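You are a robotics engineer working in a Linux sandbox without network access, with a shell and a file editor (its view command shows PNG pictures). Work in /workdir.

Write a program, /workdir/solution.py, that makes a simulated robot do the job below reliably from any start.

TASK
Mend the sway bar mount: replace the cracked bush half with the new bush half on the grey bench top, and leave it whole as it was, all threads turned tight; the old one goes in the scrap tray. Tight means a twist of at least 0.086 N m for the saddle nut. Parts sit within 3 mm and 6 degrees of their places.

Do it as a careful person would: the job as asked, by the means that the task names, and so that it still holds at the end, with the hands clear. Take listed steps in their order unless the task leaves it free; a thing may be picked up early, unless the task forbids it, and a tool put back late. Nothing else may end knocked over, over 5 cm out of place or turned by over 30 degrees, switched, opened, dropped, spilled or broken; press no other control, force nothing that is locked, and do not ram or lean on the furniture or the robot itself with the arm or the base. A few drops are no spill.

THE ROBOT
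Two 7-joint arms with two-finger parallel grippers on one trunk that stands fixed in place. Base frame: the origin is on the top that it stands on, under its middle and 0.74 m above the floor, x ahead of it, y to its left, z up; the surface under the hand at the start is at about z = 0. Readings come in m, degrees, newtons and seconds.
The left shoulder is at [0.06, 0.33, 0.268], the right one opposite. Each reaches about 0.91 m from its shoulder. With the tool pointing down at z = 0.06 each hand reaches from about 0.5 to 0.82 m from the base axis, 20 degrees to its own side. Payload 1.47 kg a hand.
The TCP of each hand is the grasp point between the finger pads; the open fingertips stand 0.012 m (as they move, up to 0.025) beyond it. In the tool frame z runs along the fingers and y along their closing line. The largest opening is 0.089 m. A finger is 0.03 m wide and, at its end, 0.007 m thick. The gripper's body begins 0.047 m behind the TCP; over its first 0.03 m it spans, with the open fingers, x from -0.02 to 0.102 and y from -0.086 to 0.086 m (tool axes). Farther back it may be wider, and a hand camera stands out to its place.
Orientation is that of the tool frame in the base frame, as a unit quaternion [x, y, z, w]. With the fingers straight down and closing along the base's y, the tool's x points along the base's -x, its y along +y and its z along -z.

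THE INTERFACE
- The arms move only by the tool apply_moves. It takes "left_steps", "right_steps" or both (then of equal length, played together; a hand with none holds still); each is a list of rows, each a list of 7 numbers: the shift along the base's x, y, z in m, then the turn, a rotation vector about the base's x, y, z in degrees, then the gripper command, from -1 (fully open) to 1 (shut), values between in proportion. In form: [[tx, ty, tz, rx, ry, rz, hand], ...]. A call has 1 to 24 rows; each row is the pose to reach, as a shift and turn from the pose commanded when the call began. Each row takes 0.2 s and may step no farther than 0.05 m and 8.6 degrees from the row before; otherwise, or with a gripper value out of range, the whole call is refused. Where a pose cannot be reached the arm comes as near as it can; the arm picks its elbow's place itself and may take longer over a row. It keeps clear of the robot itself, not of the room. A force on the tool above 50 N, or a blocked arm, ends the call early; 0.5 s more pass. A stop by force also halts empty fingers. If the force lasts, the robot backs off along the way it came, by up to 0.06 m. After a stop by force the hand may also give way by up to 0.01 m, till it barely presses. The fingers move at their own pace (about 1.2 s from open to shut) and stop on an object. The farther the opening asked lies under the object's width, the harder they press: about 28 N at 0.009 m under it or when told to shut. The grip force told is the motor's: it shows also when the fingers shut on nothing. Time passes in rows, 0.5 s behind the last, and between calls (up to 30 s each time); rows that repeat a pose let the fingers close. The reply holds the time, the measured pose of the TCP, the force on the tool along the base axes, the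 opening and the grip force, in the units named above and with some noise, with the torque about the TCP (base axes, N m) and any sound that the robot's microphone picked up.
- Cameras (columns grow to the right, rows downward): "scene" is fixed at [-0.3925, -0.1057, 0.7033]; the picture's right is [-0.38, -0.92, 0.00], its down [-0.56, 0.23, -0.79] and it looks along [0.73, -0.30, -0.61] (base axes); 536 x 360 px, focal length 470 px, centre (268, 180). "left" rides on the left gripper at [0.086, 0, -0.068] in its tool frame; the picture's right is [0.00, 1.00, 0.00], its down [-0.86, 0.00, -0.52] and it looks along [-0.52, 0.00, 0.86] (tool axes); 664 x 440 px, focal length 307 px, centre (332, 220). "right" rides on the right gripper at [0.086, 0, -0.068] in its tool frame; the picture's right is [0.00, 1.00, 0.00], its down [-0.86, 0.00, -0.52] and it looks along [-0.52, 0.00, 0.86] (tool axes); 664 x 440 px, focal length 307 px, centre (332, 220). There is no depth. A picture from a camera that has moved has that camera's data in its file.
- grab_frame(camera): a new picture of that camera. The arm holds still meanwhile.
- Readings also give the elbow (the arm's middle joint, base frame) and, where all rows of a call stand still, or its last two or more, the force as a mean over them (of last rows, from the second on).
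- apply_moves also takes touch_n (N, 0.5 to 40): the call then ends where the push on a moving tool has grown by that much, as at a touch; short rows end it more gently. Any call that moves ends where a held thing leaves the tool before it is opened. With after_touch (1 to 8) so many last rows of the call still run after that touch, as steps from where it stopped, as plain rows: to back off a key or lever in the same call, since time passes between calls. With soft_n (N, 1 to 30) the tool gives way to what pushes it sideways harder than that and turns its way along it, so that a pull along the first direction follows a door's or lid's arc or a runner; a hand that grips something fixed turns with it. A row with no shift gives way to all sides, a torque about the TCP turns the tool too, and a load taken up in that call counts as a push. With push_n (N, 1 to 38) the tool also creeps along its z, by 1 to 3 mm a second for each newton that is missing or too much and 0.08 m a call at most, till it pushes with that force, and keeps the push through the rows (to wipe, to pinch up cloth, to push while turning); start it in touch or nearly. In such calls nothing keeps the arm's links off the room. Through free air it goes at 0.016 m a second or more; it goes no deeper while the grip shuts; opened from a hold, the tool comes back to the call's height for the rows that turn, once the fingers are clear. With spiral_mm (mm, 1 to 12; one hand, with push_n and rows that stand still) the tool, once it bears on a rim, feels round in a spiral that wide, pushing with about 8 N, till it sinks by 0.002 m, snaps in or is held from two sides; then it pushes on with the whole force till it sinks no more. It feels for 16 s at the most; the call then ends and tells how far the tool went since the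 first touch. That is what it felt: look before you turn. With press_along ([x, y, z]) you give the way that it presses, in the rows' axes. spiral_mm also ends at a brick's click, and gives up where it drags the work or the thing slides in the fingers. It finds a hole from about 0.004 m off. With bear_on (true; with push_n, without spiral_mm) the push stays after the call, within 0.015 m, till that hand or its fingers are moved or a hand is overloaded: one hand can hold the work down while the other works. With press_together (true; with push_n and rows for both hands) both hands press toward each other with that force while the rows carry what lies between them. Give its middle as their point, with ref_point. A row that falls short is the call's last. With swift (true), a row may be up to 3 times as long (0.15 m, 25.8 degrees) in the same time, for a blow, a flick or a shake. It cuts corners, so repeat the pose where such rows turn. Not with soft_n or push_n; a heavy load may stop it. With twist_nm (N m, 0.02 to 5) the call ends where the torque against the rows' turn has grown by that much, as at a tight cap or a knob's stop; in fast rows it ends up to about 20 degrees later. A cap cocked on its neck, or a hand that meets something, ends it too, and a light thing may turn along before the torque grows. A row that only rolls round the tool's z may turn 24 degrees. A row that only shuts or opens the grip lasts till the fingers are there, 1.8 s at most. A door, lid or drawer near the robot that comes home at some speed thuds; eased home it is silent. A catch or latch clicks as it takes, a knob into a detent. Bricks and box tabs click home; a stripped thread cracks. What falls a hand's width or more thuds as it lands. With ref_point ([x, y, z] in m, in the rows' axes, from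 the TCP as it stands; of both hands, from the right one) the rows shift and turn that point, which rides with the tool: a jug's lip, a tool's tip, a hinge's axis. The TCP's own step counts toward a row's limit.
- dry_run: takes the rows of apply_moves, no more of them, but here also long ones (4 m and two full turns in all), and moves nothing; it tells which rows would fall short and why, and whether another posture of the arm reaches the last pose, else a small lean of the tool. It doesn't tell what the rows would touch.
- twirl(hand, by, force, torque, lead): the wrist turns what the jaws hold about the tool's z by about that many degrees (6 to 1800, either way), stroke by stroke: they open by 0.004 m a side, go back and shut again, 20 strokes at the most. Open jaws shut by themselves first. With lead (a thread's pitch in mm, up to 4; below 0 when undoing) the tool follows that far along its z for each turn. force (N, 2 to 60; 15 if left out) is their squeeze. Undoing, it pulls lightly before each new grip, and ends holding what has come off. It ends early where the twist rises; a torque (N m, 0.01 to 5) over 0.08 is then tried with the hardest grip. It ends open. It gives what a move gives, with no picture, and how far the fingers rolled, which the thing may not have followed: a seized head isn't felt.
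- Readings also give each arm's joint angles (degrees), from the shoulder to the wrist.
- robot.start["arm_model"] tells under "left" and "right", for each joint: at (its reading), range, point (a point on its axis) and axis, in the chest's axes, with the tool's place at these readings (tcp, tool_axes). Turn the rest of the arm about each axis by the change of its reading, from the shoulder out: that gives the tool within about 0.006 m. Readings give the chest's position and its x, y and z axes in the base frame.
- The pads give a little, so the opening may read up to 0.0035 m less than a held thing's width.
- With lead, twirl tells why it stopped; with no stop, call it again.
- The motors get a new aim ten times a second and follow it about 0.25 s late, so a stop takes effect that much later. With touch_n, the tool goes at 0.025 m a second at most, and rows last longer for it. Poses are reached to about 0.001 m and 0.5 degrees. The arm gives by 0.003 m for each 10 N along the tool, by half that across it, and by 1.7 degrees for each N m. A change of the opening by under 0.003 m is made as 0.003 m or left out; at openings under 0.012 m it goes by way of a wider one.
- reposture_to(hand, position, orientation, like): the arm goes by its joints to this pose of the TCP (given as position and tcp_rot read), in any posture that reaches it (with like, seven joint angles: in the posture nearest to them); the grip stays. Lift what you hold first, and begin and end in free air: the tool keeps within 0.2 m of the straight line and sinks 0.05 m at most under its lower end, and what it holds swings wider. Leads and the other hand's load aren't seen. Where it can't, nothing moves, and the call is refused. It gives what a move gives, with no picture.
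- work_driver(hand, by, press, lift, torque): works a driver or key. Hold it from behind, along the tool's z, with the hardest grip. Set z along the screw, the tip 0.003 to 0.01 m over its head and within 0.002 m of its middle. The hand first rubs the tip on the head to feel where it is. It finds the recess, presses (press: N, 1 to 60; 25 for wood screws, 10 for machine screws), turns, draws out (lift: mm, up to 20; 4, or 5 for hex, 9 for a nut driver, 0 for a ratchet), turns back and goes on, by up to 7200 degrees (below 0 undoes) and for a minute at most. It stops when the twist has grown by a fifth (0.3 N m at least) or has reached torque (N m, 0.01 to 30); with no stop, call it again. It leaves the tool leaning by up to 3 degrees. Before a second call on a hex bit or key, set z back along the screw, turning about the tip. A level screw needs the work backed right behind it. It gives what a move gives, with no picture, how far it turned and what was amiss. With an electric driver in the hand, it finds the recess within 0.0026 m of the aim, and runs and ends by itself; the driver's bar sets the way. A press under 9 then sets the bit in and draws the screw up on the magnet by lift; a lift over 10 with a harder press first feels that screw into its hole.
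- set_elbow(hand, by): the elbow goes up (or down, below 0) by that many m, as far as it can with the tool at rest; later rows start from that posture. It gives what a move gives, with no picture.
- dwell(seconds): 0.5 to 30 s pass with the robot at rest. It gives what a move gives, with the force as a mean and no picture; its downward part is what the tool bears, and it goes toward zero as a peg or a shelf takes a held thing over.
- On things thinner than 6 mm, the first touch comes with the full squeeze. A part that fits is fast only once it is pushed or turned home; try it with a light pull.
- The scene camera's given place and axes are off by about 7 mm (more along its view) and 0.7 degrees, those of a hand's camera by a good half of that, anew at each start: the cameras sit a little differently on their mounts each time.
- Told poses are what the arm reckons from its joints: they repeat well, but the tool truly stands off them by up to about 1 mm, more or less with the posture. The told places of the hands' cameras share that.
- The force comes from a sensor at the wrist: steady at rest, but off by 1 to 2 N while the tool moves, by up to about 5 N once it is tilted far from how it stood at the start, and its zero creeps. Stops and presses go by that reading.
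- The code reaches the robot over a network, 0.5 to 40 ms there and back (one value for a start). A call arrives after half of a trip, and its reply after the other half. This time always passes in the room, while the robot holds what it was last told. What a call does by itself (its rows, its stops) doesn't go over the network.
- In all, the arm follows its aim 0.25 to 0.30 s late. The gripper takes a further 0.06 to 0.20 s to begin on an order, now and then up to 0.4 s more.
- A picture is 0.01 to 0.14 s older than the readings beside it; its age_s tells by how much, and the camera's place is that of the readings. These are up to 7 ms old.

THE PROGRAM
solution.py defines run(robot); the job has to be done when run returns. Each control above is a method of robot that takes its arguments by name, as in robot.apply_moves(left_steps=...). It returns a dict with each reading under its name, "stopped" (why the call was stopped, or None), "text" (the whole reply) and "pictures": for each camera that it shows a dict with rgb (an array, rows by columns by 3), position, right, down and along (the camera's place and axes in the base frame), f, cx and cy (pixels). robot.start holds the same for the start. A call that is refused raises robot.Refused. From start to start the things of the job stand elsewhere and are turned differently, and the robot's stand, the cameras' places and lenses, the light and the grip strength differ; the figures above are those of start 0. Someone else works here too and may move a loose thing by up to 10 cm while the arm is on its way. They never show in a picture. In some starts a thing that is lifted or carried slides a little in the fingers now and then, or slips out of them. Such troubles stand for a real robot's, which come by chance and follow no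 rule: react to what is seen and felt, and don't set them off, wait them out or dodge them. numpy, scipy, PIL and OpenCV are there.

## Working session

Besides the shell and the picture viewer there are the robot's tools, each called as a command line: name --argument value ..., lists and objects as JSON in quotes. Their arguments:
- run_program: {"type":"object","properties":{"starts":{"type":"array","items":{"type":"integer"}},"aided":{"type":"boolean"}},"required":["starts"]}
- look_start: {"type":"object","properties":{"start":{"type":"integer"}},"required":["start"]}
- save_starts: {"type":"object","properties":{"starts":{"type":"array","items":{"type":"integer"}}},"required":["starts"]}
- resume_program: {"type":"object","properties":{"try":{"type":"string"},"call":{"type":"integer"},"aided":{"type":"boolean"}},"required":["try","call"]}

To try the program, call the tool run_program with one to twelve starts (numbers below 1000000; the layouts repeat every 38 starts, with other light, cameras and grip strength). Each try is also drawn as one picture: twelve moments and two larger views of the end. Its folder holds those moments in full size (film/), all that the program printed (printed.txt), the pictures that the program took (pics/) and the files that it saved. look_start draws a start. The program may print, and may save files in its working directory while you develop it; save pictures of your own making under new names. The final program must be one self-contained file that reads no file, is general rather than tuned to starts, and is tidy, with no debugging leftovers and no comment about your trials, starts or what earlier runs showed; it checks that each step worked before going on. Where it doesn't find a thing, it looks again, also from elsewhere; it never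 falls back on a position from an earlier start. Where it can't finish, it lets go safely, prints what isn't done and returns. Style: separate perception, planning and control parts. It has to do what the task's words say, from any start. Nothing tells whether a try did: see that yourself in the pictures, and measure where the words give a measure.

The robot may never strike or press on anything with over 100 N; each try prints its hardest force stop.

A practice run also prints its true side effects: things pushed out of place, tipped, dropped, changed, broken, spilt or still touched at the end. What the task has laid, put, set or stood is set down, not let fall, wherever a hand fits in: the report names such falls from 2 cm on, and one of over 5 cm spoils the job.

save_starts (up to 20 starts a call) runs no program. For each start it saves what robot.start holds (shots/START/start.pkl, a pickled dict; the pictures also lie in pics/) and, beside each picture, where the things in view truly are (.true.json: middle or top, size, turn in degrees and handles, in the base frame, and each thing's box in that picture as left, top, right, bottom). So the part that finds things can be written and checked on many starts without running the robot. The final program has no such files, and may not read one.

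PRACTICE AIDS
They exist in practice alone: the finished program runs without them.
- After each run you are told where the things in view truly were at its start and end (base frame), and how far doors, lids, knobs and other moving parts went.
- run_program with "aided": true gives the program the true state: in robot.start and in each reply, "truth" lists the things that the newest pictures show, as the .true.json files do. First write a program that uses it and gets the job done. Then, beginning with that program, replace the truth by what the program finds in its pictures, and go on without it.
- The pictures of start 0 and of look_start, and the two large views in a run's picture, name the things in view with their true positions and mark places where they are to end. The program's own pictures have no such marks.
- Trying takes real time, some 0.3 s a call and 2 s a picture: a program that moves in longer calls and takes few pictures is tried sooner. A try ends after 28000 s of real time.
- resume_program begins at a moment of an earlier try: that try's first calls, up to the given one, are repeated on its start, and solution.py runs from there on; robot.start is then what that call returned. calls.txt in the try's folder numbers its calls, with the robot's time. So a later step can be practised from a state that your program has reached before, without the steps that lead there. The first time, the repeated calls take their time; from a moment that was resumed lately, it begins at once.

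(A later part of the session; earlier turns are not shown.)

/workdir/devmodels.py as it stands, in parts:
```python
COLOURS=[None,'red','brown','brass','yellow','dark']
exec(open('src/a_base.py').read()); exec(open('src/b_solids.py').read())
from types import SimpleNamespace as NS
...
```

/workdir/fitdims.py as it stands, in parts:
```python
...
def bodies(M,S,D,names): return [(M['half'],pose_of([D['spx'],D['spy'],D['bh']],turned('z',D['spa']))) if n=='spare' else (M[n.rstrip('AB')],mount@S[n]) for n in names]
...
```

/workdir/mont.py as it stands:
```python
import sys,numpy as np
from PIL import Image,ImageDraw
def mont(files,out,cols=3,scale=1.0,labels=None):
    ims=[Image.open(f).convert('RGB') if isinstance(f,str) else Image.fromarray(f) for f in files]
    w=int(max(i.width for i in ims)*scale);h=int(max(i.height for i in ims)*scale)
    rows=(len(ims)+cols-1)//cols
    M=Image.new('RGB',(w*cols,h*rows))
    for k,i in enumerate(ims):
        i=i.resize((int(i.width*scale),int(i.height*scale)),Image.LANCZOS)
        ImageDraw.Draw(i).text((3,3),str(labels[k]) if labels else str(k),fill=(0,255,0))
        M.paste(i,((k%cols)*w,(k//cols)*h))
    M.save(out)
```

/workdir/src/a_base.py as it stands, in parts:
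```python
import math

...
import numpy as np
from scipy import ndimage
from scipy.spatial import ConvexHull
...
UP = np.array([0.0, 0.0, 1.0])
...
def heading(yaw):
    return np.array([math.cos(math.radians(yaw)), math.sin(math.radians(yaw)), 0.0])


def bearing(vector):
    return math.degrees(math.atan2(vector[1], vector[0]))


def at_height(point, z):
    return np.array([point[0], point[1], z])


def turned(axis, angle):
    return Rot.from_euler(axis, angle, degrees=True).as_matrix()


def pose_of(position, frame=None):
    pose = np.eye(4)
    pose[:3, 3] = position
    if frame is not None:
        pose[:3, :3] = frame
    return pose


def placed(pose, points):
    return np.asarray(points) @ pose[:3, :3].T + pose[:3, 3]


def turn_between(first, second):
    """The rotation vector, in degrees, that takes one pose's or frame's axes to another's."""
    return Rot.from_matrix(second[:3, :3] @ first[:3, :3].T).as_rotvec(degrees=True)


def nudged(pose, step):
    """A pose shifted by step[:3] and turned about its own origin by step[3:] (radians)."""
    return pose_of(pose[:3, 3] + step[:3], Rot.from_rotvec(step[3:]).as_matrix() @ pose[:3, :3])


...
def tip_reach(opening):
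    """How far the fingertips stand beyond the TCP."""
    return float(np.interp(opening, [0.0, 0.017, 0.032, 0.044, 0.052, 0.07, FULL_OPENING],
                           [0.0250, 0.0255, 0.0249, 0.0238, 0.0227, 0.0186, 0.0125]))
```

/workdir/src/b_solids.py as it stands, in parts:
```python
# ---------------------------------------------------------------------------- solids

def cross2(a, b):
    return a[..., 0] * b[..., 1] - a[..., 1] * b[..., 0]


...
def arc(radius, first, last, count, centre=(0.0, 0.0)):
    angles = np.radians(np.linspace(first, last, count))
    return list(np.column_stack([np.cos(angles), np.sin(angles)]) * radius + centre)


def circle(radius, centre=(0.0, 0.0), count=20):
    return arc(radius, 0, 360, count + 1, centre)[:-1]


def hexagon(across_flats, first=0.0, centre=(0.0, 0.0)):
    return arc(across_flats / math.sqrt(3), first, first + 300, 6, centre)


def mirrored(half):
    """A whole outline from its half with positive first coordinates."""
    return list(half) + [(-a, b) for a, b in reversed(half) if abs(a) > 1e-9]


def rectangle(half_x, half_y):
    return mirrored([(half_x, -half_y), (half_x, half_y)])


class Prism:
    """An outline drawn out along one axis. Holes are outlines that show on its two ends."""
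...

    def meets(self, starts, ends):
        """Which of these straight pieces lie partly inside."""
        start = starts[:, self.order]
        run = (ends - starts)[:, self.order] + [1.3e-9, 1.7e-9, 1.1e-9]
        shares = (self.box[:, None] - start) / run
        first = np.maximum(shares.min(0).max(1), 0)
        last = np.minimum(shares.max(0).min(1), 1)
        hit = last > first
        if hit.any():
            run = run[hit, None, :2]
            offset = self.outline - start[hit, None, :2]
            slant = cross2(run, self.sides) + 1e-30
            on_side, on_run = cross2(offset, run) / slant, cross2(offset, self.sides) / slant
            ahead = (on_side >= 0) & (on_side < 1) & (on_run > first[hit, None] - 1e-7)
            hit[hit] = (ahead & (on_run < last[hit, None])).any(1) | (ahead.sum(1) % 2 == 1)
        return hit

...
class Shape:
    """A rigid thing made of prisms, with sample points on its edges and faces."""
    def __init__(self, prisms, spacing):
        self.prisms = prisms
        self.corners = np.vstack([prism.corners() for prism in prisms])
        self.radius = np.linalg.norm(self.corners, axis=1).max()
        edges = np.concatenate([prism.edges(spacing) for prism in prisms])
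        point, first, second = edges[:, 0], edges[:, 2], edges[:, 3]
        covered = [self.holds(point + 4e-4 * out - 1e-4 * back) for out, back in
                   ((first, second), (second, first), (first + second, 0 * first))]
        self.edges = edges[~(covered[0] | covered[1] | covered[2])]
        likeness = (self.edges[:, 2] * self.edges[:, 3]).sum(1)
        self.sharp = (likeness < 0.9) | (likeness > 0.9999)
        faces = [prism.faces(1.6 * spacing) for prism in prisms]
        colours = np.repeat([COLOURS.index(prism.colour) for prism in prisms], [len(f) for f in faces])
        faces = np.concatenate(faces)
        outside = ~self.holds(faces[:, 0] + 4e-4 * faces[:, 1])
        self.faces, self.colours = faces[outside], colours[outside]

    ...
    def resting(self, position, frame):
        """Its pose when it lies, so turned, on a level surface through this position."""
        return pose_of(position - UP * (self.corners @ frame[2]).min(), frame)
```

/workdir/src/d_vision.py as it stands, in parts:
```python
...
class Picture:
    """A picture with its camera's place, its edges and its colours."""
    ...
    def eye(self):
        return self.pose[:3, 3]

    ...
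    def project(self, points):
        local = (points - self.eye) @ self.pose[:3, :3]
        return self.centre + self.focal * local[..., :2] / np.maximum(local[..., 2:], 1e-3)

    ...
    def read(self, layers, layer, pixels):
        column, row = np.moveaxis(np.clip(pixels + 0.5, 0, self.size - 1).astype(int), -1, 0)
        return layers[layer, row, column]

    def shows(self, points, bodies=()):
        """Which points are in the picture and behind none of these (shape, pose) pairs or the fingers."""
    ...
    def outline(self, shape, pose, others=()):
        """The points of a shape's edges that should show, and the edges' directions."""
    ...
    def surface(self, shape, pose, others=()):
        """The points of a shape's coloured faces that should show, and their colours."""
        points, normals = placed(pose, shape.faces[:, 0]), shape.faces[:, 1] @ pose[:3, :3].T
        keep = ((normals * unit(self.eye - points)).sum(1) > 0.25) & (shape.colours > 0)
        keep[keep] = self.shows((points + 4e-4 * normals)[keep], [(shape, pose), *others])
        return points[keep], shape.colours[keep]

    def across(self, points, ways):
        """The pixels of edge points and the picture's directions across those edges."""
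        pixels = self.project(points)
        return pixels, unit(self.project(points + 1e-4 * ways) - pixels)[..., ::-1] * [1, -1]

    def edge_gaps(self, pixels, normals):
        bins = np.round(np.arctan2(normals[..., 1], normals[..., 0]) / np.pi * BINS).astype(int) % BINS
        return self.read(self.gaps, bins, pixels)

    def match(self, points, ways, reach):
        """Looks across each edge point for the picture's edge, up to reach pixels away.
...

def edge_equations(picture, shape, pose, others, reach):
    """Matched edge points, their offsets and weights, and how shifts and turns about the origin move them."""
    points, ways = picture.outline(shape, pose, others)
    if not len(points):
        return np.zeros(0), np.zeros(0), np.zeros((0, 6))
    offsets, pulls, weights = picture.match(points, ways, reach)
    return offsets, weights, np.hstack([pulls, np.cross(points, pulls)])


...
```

View /workdir/pics/m1.png

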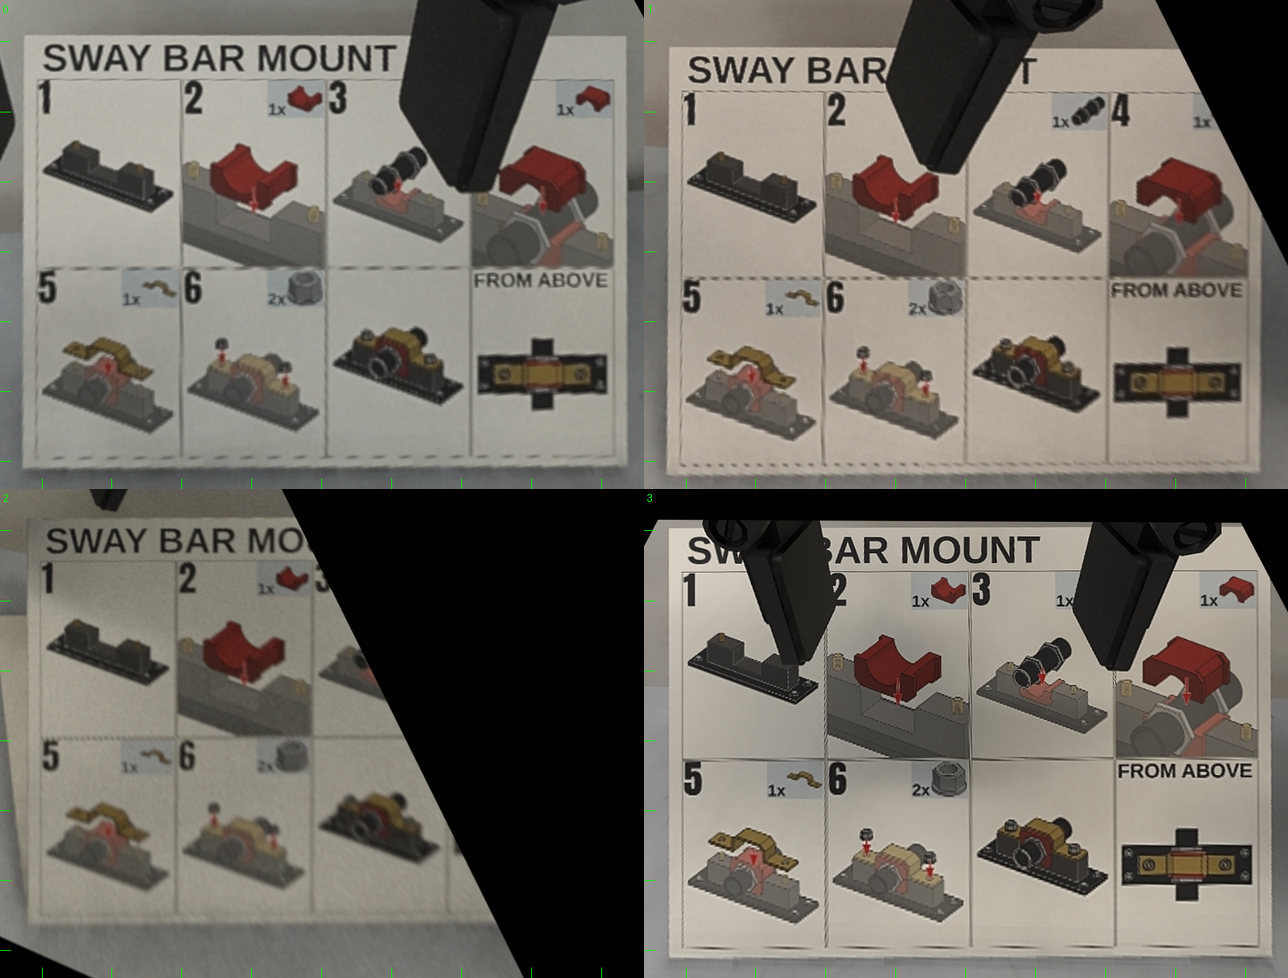

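```bash
cd /workdir && python3 - <<'E'
s=open('src/b_solids.py').read()
s=s.replace('''# ---------------------------------------------------------------------------- solids
''','''# ---------------------------------------------------------------------------- solids

COLOURS = [None, 'red', 'brown', 'brass', 'yellow', 'dark']

''')
s=s.replace('''        self.prisms = prisms
        self.corners = np.vstack([prism.corners() for prism in prisms])
        self.radius = np.linalg.norm(self.corners, axis=1).max()
''','''        self.prisms = prisms
        self.enclose(np.vstack([prism.corners() for prism in prisms]))
''')
s=s.replace('''    def meets(self, starts, ends):
        return np.any([prism''','''    def enclose(self, points):
        hull = ConvexHull(points)
        self.corners = points[hull.vertices]
        self.planes = np.unique(hull.equations.round(5), axis=0)
        self.radius = np.linalg.norm(self.corners, axis=1).max()
        self.middle = (points.min(0) + points.max(0)) / 2

    def meets(self, starts, ends):
        return np.any([prism''')
s=s.replace('''        """Its pose when it lies, so turned, on a level surface through this position."""
        return pose_of(position - UP * (self.corners @ frame[2]).min(), frame)
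''','''        """Its pose when it lies, so turned, with its middle over this point of a level surface."""
        return pose_of(position - at_height(frame @ self.middle, (self.corners @ frame[2]).min()), frame)


class Assembly(Shape):
    """Several shapes, each with its pose, taken as one."""

    def __init__(self, members):
        self.members = [(shape, np.linalg.inv(pose)) for shape, pose in members]
        self.enclose(np.vstack([placed(pose, shape.corners) for shape, pose in members]))
        self.edges = np.concatenate([self.carried(shape.edges, pose) for shape, pose in members])
        self.faces = np.concatenate([self.carried(shape.faces, pose) for shape, pose in members])
        self.sharp = np.concatenate([shape.sharp for shape, _ in members])
        self.colours = np.concatenate([shape.colours for shape, _ in members])

    @staticmethod
    def carried(samples, pose):
        samples = samples @ pose[:3, :3].T
        samples[:, 0] += pose[:3, 3]
        return samples

    def meets(self, starts, ends):
        return np.any([shape.meets(placed(back, starts), placed(back, ends)) for shape, back in self.members], axis=0)
''')
open('src/b_solids.py','w').write(s)
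E
cat > src/c_parts.py <<'E'
# ---------------------------------------------------------------------------- the things of the job

STUD_X = 0.066
STUD_TOP = 0.063
SPLIT_Z = 0.0487
PITCH = 0.0015
NUT_FLATS = 0.017


def bush_half(colour):
    """The origin is on the bore's axis, which is y; the bore opens upward."""
    def profile(width, top):
        return mirrored([(width - 0.0068, -0.0287), (width, -0.0219), (width, top), (0.0196, top)]
                        + arc(0.0196, -15, -90, 6))
    flanges = [Prism(profile(0.0324, 0), 'y', (side * 0.0169, side * 0.0219), colour) for side in (-1, 1)]
    return Shape([Prism(profile(0.0291, -0.0002), 'y', (-0.0169, 0.0169), colour)] + flanges, 0.003)


def bar_stub():
    collars = [Prism(hexagon(0.0457), 'y', (side * 0.0239, side * 0.0305)) for side in (-1, 1)]
    return Shape([Prism(circle(0.0188, count=24), 'y', (-0.0619, 0.0619), 'dark', [circle(0.0151)])] + collars, 0.003)


def saddle_clamp():
    hump = mirrored([(0.0246, 0.0339), (0.0346, 0.0239), (0.0346, 0), (0.0297, 0), (0.0297, 0.022), (0.0227, 0.0291)])
    ears = [Prism([(side * x, y) for x in (0.0346, 0.0818) for y in (-0.016, 0.016)[::1 if x < 0.05 else -1]],
                  'z', (0, 0.0046), 'brass', [circle(0.0061, (side * STUD_X, 0), 16)]) for side in (-1, 1)]
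    return Shape([Prism(hump, 'y', (-0.016, 0.016), 'brass')] + ears, 0.003)


def saddle_nut():
    """The origin is under the flange; two flats face along x."""
    bore = [circle(0.0052, count=16)]
    return Shape([Prism(circle(0.0105), 'z', (0, 0.002), None, bore),
                  Prism(hexagon(NUT_FLATS, 30), 'z', (0.002, 0.0125), None, bore)], 0.0015)


def mount_stand():
    """The bolted plate with its seat and studs; x runs through the studs and y along the bar."""
    block = mirrored([(0.084, 0.005), (0.084, 0.0486), (0.03, 0.0486), (0.03, 0.027), (0.023, 0.02)])
    prisms = [Prism(rectangle(0.1113, 0.0338), 'z', (0, 0.005), 'dark'), Prism(block, 'y', (-0.0158, 0.0158), 'dark')]
    for side in (-1, 1):
        prisms.append(Prism(circle(0.0045, (side * STUD_X, 0), 16), 'z', (0.0486, STUD_TOP), 'brass'))
        for bolt in ((side * 0.1001, -0.0203), (side * 0.1001, 0.0203)):
            prisms.append(Prism(circle(0.0073, bolt, 16), 'z', (0.005, 0.006)))
            prisms.append(Prism(hexagon(0.01, 30, bolt), 'z', (0.006, 0.0124)))
    return Shape(prisms, 0.004)


def scrap_tray():
    def rounded(half_x, half_y, radius=0.012):
        return mirrored(arc(radius, -90, 0, 4, (half_x - radius, radius - half_y))
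                        + arc(radius, 0, 90, 4, (half_x - radius, half_y - radius)))
    return Shape([Prism(rounded(0.075, 0.06), 'z', (0.0285, 0.03), 'yellow'),
                  Prism(rounded(0.07, 0.055), 'z', (0, 0.0285), 'yellow')], 0.005)


def leaflet():
    """A wedge whose printed face looks along -y, with the print's grid and its boldest drawings."""
    def patch(x, y, half_x, half_y):
        return np.array(rectangle(half_x, half_y)) + (x, y)
    grid = [patch(x, y, 0.05, 0.066) for x, y in ((-0.15, 0.073), (-0.05, 0.205), (0.05, 0.073), (0.15, 0.205))]
    drawings = [(-0.05, 0.2, 'red'), (0.152, 0.207, 'red'), (-0.158, 0.203, 'dark'), (0.152, 0.062, 'brass')]
    face = Shape([Prism(patch(0, 0.151, 0.21, 0.151), 'z', (-0.002, 0), None, grid)], 0.012)
    marks = Shape([Prism(patch(x, y, 0.02, 0.008), 'z', (0, 0.0005), colour) for x, y, colour in drawings], 0.003)
    back = Shape([Prism([(-0.09, 0), (0.0965, 0), (0.06, 0.26)], 'x', (-0.21, 0.21))], 0.05)
    for unseen in (marks, back):
        unseen.edges, unseen.sharp = unseen.edges[:0], unseen.sharp[:0]
    lean = pose_of((0, -0.0965, 0.002), turned('x', 60))
    return Assembly([(face, lean), (marks, lean), (back, np.eye(4))])


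def finger_shape(opening):
    """A little more than the two fingers fill, in the tool's frame."""
    tip, inner = tip_reach(opening) + 0.001, opening / 2 - 0.0005
    profile = [(inner, tip), (inner + 0.009, tip), (inner + 0.014, tip - 0.031), (inner + 0.03, tip - 0.051),
               (0.076, -0.055), (0.076, -0.07), (inner, -0.07)]
    return Shape([Prism([(side * y, z) for y, z in profile], 'x', (-0.016, 0.016)) for side in (-1, 1)], 0.05)


class Grip(NamedTuple):
    """A way to hold a part, in its own frame."""
    axis: tuple       # the closing line
    width: float
    depth: float      # how far under the part's middle the fingertips go


class Kind(NamedTuple):
    shape: Shape
    colour: str
    twins: list       # turns after which it looks the same
    rests: list       # the ways in which it can lie on the bench
    grips: list       # the preferred one first


X, Y, Z = np.eye(3)
UPRIGHT, OVERTURNED = np.eye(3), turned('y', 180)
HALF_TURNS = [UPRIGHT, turned('z', 180)]
HALF_RESTS = [UPRIGHT, OVERTURNED, turned('x', 90), turned('y', 90)]
ALONG_BORE, ACROSS_BORE, OVER_BORE = Grip(Y, 0.0438, 0.012), Grip(X, 0.0582, 0.008), Grip(Z, 0.0287, 0.012)
RED_HALF = bush_half('red')
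NUT = Kind(saddle_nut(), None, [turned('z', 60 * k) for k in range(6)],
           [UPRIGHT, OVERTURNED, turned('y', 101), turned('y', 95) @ turned('z', 30)],
           [Grip(heading(60 * k), NUT_FLATS, 0.0028) for k in range(3)])
KINDS = {
    'stand': Kind(mount_stand(), 'dark', HALF_TURNS, [UPRIGHT], []),
    'tray': Kind(scrap_tray(), 'yellow', HALF_TURNS, [UPRIGHT], []),
    'leaflet': Kind(leaflet(), 'red', [UPRIGHT], [UPRIGHT], []),
    'cracked half': Kind(bush_half('brown'), 'brown', HALF_TURNS, HALF_RESTS, [ALONG_BORE, ACROSS_BORE, OVER_BORE]),
    'new half': Kind(RED_HALF, 'red', HALF_TURNS, HALF_RESTS, [ALONG_BORE, ACROSS_BORE, OVER_BORE]),
    'upper half': Kind(RED_HALF, 'red', HALF_TURNS, HALF_RESTS, [ACROSS_BORE, ALONG_BORE, OVER_BORE]),
    'bar': Kind(bar_stub(), 'dark', [flip @ turned('y', 60 * k) for flip in HALF_TURNS for k in range(6)],
                [UPRIGHT], [Grip(Y, 0.061, -0.0194)]),
    'clamp': Kind(saddle_clamp(), 'brass', HALF_TURNS, [UPRIGHT, turned('x', 90), OVERTURNED],
                  [Grip(X, 0.0692, 0.0068), Grip(Y, 0.032, 0.0068)]),
    'first nut': NUT,
    'second nut': NUT,
}
SEATS = {
    'stand': np.eye(4),
    'cracked half': pose_of((0, 0, SPLIT_Z)),
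    'new half': pose_of((0, 0, SPLIT_Z)),
    'bar': pose_of((0, 0, 0.0481)),
    'upper half': pose_of((0, 0, SPLIT_Z), OVERTURNED),
    'clamp': pose_of((0, 0, 0.049)),
    'first nut': pose_of((-STUD_X, 0, 0.0537)),
    'second nut': pose_of((STUD_X, 0, 0.0537)),
}
FITTED = [name for name in SEATS if name != 'new half']
WHOLE_MOUNT = Kind(Assembly([(KINDS[name].shape, SEATS[name]) for name in FITTED]), 'brass', HALF_TURNS, [UPRIGHT], [])


def nearest_twin(kind, pose, like):
    """Of the poses in which the thing looks the same, the one turned most like another."""
    twin = max(kind.twins, key=lambda turn: np.trace(like[:3, :3].T @ pose[:3, :3] @ turn))
    return pose @ pose_of((0, 0, 0), twin)


def misfit(kind, pose, goal):
    """How far a thing is from a goal pose, in m and in degrees."""
    pose = nearest_twin(kind, pose, goal)
    shift = placed(pose, kind.shape.middle) - placed(goal, kind.shape.middle)
    turn = turn_between(goal, pose)
    return np.linalg.norm(shift), np.linalg.norm(turn[:2] if kind is NUT else turn)
E
sed -i 's/^import math$/import math\nfrom typing import NamedTuple/' src/a_base.py
python3 - <<'E'
s=open('/workdir/src/d_vision.py').read()
i=s.index('def edge_equations')
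open('/workdir/src/d_old_tail.txt','w').write(s[i:])
open('/workdir/src/d_vision.py','w').write(s[:i].rstrip()+'\n')
E
cat > src/e_fit.py <<'E'
# ---------------------------------------------------------------------------- perception: poses

LYING = np.array([0.01, 0.01, 2e-4, 0.002, 0.002, 0.2])
LOOSE = np.array([0.01, 0.01, 0.01, 0.2, 0.2, 0.2])


class Sighting(NamedTuple):
    pose: np.ndarray
    edges: float           # the share of its edges that show where they should
    colour: float          # the share of its faces that have their colour
    count: int             # how many edge points were in view
    firmness: np.ndarray   # how well shifts and turns are fixed: the inverse of their covariance

    @property
    def score(self):
        return (self.edges + 0.5 * self.colour) / 1.5 * min(1.0, self.count / 60)


def difference(first, second):
    """The shift and turn (radians) from one pose to another, as nudged takes them."""
    return np.concatenate([second[:3, 3] - first[:3, 3], np.radians(turn_between(first, second))])


def agreement(shape, pose, pictures, others, shifts, tolerance, most=200):
    """For each shift of the pose: how well edges and colours agree, and how many edge points show."""
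    edges, colours = [], []
    for picture in pictures:
        points, ways = picture.outline(shape, pose, others)
        if len(points) < 5:
            continue
        skip = 1 + len(points) // most
        pixels = max(1.3, tolerance * picture.focal / np.linalg.norm(points.mean(0) - picture.eye))
        normals = picture.across(points[::skip], ways[::skip])[1]
        gaps = picture.edge_gaps(picture.project(points[::skip] + shifts[:, None]), normals)
        edges.append((np.exp(-0.5 * (gaps / pixels) ** 2).sum(1) * skip, gaps.shape[1] * skip))
        points, layers = picture.surface(shape, pose, others)
        skip = 1 + len(points) // most
        hits = picture.read(picture.colours, layers[::skip], picture.project(points[::skip] + shifts[:, None]))
        colours.append((hits.sum(1) * skip, hits.shape[1] * skip))
    count, coloured = (sum(n for _, n in pairs) for pairs in (edges, colours))
    edge = sum((hit for hit, _ in edges), np.zeros(len(shifts))) / max(count, 1)
    return edge, sum(hit for hit, _ in colours) / coloured if coloured else edge, count


def refine(shape, pose, pictures, others, slack, axes=UPRIGHT, reach=6.0):
    """Draws a pose onto the pictures' edges. Slack is how far it may shift and turn along the given axes."""
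    both = np.kron(np.eye(2), axes)
    first, prior = pose, both @ np.diag(slack ** -2.0) @ both.T
    for pixels in np.geomspace(reach, 2.0, 7):
        firmness, drive = np.zeros((6, 6)), -prior @ difference(first, pose)
        for picture in pictures:
            points, ways = picture.outline(shape, pose, others)
            if len(points):
                offsets, pulls, weights = picture.match(points, ways, pixels)
                rows = np.hstack([pulls, np.cross(points - pose[:3, 3], pulls)])
                firmness += rows.T @ (rows * weights[:, None]) * 0.5
                drive += rows.T @ (weights * offsets) * 0.5
        pose = nudged(pose, np.linalg.solve(firmness + prior, drive))
    edges, colour, count = agreement(shape, pose, pictures, others, np.zeros((1, 3)), 0.0, 1000)
    return Sighting(pose, edges[0], colour[0], count, firmness)


def lattice(extents, step, axes=UPRIGHT):
    """Shifts along the axes, up to these extents either way."""
    runs = [np.arange(-round(extent / step), round(extent / step) + 1) * step for extent in extents]
    return np.stack(np.meshgrid(*runs), -1).reshape(-1, 3) @ axes.T


def search(shape, guesses, pictures, others, shifts, step, slack, axes=UPRIGHT, tries=4):
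    """The best sighting near any of the guessed poses."""
    ranked = []
    for guess in guesses:
        edges, colour, count = agreement(shape, guess, pictures, others, shifts, 0.7 * step)
        scores = (edges + 0.5 * colour) * min(1.0, count / 60)
        ranked.append((scores.max(), pose_of(guess[:3, 3] + shifts[scores.argmax()], guess[:3, :3])))
    ranked.sort(key=lambda entry: -entry[0])
    scale = max(picture.focal / np.linalg.norm(ranked[0][1][:3, 3] - picture.eye) for picture in pictures)
    reach = float(np.clip(1.2 * step * scale, 3.0, 10.0))
    return max((refine(shape, pose, pictures, others, slack, axes, reach) for _, pose in ranked[:tries]),
               key=lambda sighting: sighting.score)


def swung(shape, pose, axis, angles):
    """The pose turned about the thing's middle by each of these angles."""
    middle = placed(pose, shape.middle)
    turns = [Rot.from_rotvec(np.radians(angle) * axis).as_matrix() for angle in angles]
    return [pose_of(middle + turn @ (pose[:3, 3] - middle), turn @ pose[:3, :3]) for turn in turns]


def search_step(shape):
    return float(np.clip(shape.radius / 14, 0.0012, 0.006))


def find_near(kind, guess, pictures, others, slack=LYING, extent=0.006):
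    """The thing where it is expected, give or take a little."""
    step = search_step(kind.shape)
    angles = range(-30, 30, 10) if kind is NUT else (0, -5, 5)
    guesses = swung(kind.shape, guess, UP, angles)
    return search(kind.shape, guesses, pictures, others, lattice((extent, extent, 0), step), step, slack, tries=2)


def covered(picture, bodies):
    """The pixels that these bodies or the fingers may fill."""
    mask = np.zeros(picture.rgb.shape[:2], np.uint8)
    outlines = [(shape.corners, pose) for shape, pose in bodies]
    outlines += [(prism.corners(), pose) for shape, pose in picture.blockers for prism in shape.prisms]
    for corners, pose in outlines:
        points = placed(pose, corners)
        ahead = (points - picture.eye) @ picture.pose[:3, 2] > 0.01
        if ahead.sum() > 2:
            cv2.fillConvexPoly(mask, cv2.convexHull(picture.project(points[ahead]).astype(np.int32)), 1)
    return cv2.dilate(mask, np.ones((5, 5), np.uint8)) > 0


def likely_places(kind, pictures, masks, centre, extent, count):
    """Places on the bench where the thing's colour, or for a grey thing edges, gather."""
    cell = 0.003
    grid = lattice((extent, extent, 0), cell) + at_height(centre, np.ptp(kind.shape.corners[:, 2]) * 0.6)
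    side = round(math.sqrt(len(grid)))
    total, views = np.zeros(len(grid)), np.zeros(len(grid))
    for picture in pictures:
        if kind.colour:
            evidence = picture.colours[COLOURS.index(kind.colour)]
        else:
            plain = cv2.dilate(picture.colours[1:5].max(0), np.ones((5, 5), np.uint8)) < 0.7
            evidence = cv2.dilate(picture.edges.astype(np.float32), np.ones((3, 3), np.uint8)) * plain
        pixels = picture.project(grid)
        seen = ((pixels > 0) & (pixels < picture.size - 1)).all(1)
        seen &= ~picture.read(covered(picture, masks)[None], 0, pixels)
        total += seen * picture.read(evidence[None], 0, pixels)
        views += seen
    density = (total / np.maximum(views, 1)).reshape(side, side)
    width = min(kind.shape.radius, 0.06) / cell
    density = ndimage.gaussian_filter(density, 0.4 * width) - ndimage.gaussian_filter(density, 1.2 * width)
    peaks = np.flatnonzero((density == ndimage.maximum_filter(density, 5)) & (density > 0.03))
    return [at_height(grid[k], 0) for k in peaks[np.argsort(-density.flat[peaks])][:count]]


def find_lying(kind, pictures, others, masks, centre, extent, rests=None, count=4):
    """The best sighting of the thing, turned any way, on the bench within an extent of a centre."""
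    shape, step = kind.shape, 1.3 * search_step(kind.shape)
    shifts = lattice((0.4 * shape.radius + 0.004, 0.4 * shape.radius + 0.004, 0), step)
    sightings = []
    for place in likely_places(kind, pictures, masks, centre, extent, count):
        near = [picture for picture in pictures if picture.shows(place[None] + 0.02 * UP)[0]]
        guesses = []
        for rest in rests or kind.rests:
            period = 360 // sum(abs((rest @ twin @ rest.T)[2, 2] - 1) < 1e-3 for twin in kind.twins)
            guesses += [shape.resting(place, turned('z', yaw) @ rest) for yaw in range(0, period, 12)]
        if near:
            sightings.append(search(shape, guesses, near, others, shifts, step, LYING))
    return max(sightings, key=lambda sighting: sighting.score, default=None)


def find_leaflet(pictures, mount, others):
    """The leaflet stands beyond the mount and faces it, roughly."""
    shape = KINDS['leaflet'].shape
    guesses = [mount @ pose_of((x, y, 0), turned('z', yaw))
               for x in (-0.24, -0.08, 0.08, 0.24) for y in (0.22, 0.38) for yaw in range(-32, 33, 4)]
    shifts = lattice((0.084, 0.084, 0), 0.012, mount[:3, :3])
    return search(shape, guesses, pictures, others, shifts, 0.012, LYING * [3, 3, 10, 3, 3, 1], tries=6)


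def calibrate(views, mount, camera_error):
    """The mount's pose and the hand camera's error that best explain (picture, sighting) pairs."""
    spreads = np.array([0.02, 0.02, 0.001, 0.002, 0.002, 0.2] + [0.004] * 3 + [0.008] * 3)
    wobble = np.diag(np.array([1.5e-4] * 3 + [0.0015] * 3) ** 2)
    roots = [np.linalg.cholesky(np.linalg.inv(np.linalg.inv(seen.firmness + np.eye(6)) + wobble)).T
             for _, seen in views]
    level = pose_of(at_height(mount[:3, 3], 0), turned('z', bearing(mount[:, 0])))

    def unpack(values):
        return nudged(level, values[:6] * spreads[:6]), nudged(np.eye(4), values[6:] * spreads[6:])

    def errors(values):
        pose, error = unpack(values)
        return np.concatenate([values] + [
            root @ difference(seen.pose, picture.pose @ np.linalg.inv(picture.told @ error) @ pose)
            for (picture, seen), root in zip(views, roots)])

    first = np.concatenate([np.zeros(6), difference(np.eye(4), camera_error)]) / spreads
    return unpack(least_squares(errors, first, loss='soft_l1', f_scale=3.0).x)
E
sed -i 's/^from scipy import ndimage$/from scipy import ndimage\nfrom scipy.optimize import least_squares/' src/a_base.py
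cat > dev.py <<'E'
import glob,json,time,pickle,sys
for _f in sorted(glob.glob('/workdir/src/[a-z]_*.py')): exec(compile(open(_f).read(),_f,'exec'))
from mont import mont
def shot(f):
    c=json.load(open(f.replace('.png','.json'))); c={k:np.array(v) for k,v in c.items()}; c['rgb']=cv2.imread(f)[...,::-1].copy(); return c
CAM=pose_of([.0865,0,-.068],Rot.from_matrix(np.column_stack([[0,1,0],[-.857,0,-.515],[-.515,0,.857]])).as_matrix())
def pic(f,err=None,w=.0888):
    p=Picture(shot(f) if isinstance(f,str) else f,err)
    if abs(p.focal-306.6)<.2: p.blockers=[(finger_shape(w),p.told@np.linalg.inv(CAM))]
    return p
def overlay(pic,bodies,s=2,box=None,gamma=1.4):
    im=(255*(pic.rgb/255)**(1/gamma)).astype('u1'); im=cv2.resize(im,None,fx=s,fy=s,interpolation=cv2.INTER_CUBIC)
    allp=[]
    for i,(sh,po) in enumerate(bodies):
        p,w=pic.outline(sh,po,bodies[:i]+bodies[i+1:])
        uv=pic.project(p); allp.append(uv)
        for u,v in (uv+.5)*s-.5: cv2.circle(im,(int(round(u)),int(round(v))),1,[(0,255,0),(0,255,255),(255,0,255),(80,120,255),(255,255,255)][i%5],-1)
    if isinstance(box,str):
        a=np.vstack(allp); box=np.r_[np.maximum(a.min(0)-20,0),a.max(0)+20].astype(int)
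    if box is not None: im=im[box[1]*s:box[3]*s,box[0]*s:box[2]*s]
    return im
def show(s):
    if s is None: return 'None'
    return '%s yaw %.1f tilt %.1f  e %.2f c %.2f n %d s %.2f'%(s.pose[:3,3].round(4),bearing(s.pose[:,0]),math.degrees(math.acos(np.clip(s.pose[2,2],-1,1))),s.edges,s.colour,s.count,s.score)
E
cat > t4.py <<'E'
from dev import *
t=time.time()
R='runs/005_start3/pics/%03d_right.png'
p=pic(R%5)
m=find_lying(WHOLE_MOUNT,[p],[],[],(0.3,-0.2),.45); print('mount',show(m),time.time()-t)
B=[(WHOLE_MOUNT.shape,m.pose)]
mp=nearest_twin(WHOLE_MOUNT,m.pose,pose_of((0,0,0),turned('z',-45)))
l=find_leaflet([p],mp,B); print('leaf',show(l),time.time()-t)
B.append((KINDS['leaflet'].shape,l.pose))
s=find_lying(KINDS['new half'],[p],B,B,(0.3,-0.2),.45,[UPRIGHT]); print('spare',show(s),time.time()-t)
s=find_lying(KINDS['tray'],[p],B,B,(0.3,-0.2),.45); print('tray',show(s),time.time()-t)
err=np.eye(4); V=[]
for n in (7,9,19,12,24):
    p=pic(R%n,err); s=find_near(WHOLE_MOUNT,mp,[p],[],LOOSE,.012); V.append((p,s))
    mp,err=calibrate(V,mp,err); e=difference(np.eye(4),err)
    print(show(s),'|',mp[:3,3].round(4),round(bearing(mp[:,0]),2),(e[:3]*1000).round(2),np.degrees(e[3:]).round(2),round(time.time()-t,1))
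p=pic('runs/012_start3/pics/049_right.png',err)
B=[(KINDS[n].shape,mp@SEATS[n]) for n in FITTED[:5]]+B[1:]
print(likely_places(NUT,[p],B,(.3,-.25),.2,6))
s=find_lying(NUT,[p],B,B,(0.3,-0.25),.2); print('nut',show(s),time.time()-t)
for n in FITTED:
    O=[(KINDS[k].shape,mp@SEATS[k]) for k in FITTED[:5] if k!=n]
    s=find_near(KINDS[n],mp@SEATS[n],[p],O,LOOSE*.3); print(n,show(s),misfit(KINDS[n],s.pose,mp@SEATS[n]),round(time.time()-t,1))
E
python3 t4.py
```

```text
mount [ 2.097e-01 -2.509e-01  2.000e-04] yaw 134.6 tilt 0.0  e 0.76 c 0.98 n 889 s 0.83 2.678886651992798
leaf [ 0.4442 -0.1368  0.0018] yaw -43.9 tilt 0.2  e 0.46 c 1.00 n 59 s 0.63 3.374274969100952
spare [ 0.2456 -0.3898  0.0288] yaw 34.1 tilt 0.0  e 0.88 c 1.00 n 198 s 0.92 3.668285608291626
tray [ 0.5096 -0.2972 -0.    ] yaw 109.9 tilt 0.0  e 0.37 c 0.35 n 55 s 0.33 3.8990542888641357
[ 0.2111 -0.2524  0.0026] yaw -44.9 tilt 0.6  e 0.86 c 0.90 n 808 s 0.87 | [ 2.132e-01 -2.533e-01  1.000e-04] -44.94 [ 0.02 -0.76  1.58] [ 0.48 -0.16 -0.1 ] 4.3
[ 0.2134 -0.2535  0.0009] yaw -44.9 tilt 0.1  e 0.83 c 0.94 n 727 s 0.86 | [ 2.137e-01 -2.537e-01  1.000e-04] -44.93 [-0.09 -1.69  1.77] [ 0.43 -0.15 -0.08] 4.7
[ 0.2089 -0.2531  0.0005] yaw -45.3 tilt 0.8  e 0.58 c 0.96 n 1004 s 0.71 | [ 2.110e-01 -2.558e-01  2.000e-04] -44.95 [ 2.4  -1.38  2.09] [ 0.44  0.06 -0.03] 5.1
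[ 2.109e-01 -2.557e-01 -1.000e-04] yaw -44.9 tilt 0.3  e 0.81 c 0.99 n 783 s 0.87 | [ 2.110e-01 -2.557e-01  1.000e-04] -44.94 [ 2.43 -1.55  2.02] [ 0.38  0.04 -0.04] 5.5
[ 2.123e-01 -2.538e-01  1.000e-04] yaw -44.6 tilt 0.3  e 0.76 c 0.97 n 891 s 0.83 | [ 0.2115 -0.255  -0.    ] -44.84 [ 1.84 -1.81  2.18] [ 0.32 -0.04 -0.13] 5.9
[array([ 0.099, -0.313,  0.   ]), array([ 0.333, -0.256,  0.   ]), array([ 0.36, -0.31,  0.  ]), array([ 0.357, -0.301,  0.   ]), array([ 0.099, -0.43 ,  0.   ]), array([ 0.099, -0.277,  0.   ])]
nut [ 0.3604 -0.309   0.    ] yaw 15.5 tilt 0.0  e 0.85 c 0.85 n 133 s 0.85 7.257946491241455
stand [ 0.2122 -0.2546  0.0019] yaw -44.8 tilt 0.8  e 0.68 c 0.98 n 288 s 0.78 (np.float64(0.002148916737493374), np.float64(0.5865882128699945)) 7.4
cracked half [ 0.2122 -0.2547  0.0492] yaw -44.6 tilt 0.8  e 0.88 c 0.74 n 26 s 0.36 (np.float64(0.001027650762491998), np.float64(1.0021988576888285)) 7.4
bar [ 0.2124 -0.2546  0.0481] yaw -44.8 tilt 2.0  e 0.89 c 1.00 n 205 s 0.93 (np.float64(0.0008456890966856776), np.float64(1.891884771599493)) 7.5
upper half [ 0.2121 -0.2544  0.0493] yaw 134.6 tilt 178.7  e 0.82 c 1.00 n 82 s 0.88 (np.float64(0.0011318870999791168), np.float64(1.2928123356537715)) 7.5
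clamp [ 0.2123 -0.2545  0.0492] yaw -44.8 tilt 0.3  e 0.91 c 1.00 n 262 s 0.94 (np.float64(0.0007712301130114199), np.float64(0.5012602164176098)) 7.6
first nut [ 0.1646 -0.2096  0.0541] yaw -45.0 tilt 0.5  e 0.29 c 0.29 n 132 s 0.29 (np.float64(0.0012009510574169896), np.float64(0.45274336666679377)) 7.7
second nut [ 0.2632 -0.3028  0.053 ] yaw -65.8 tilt 1.2  e 0.30 c 0.30 n 121 s 0.30 (np.float64(0.00481096267655233), np.float64(1.3174497458650432)) 7.7
```

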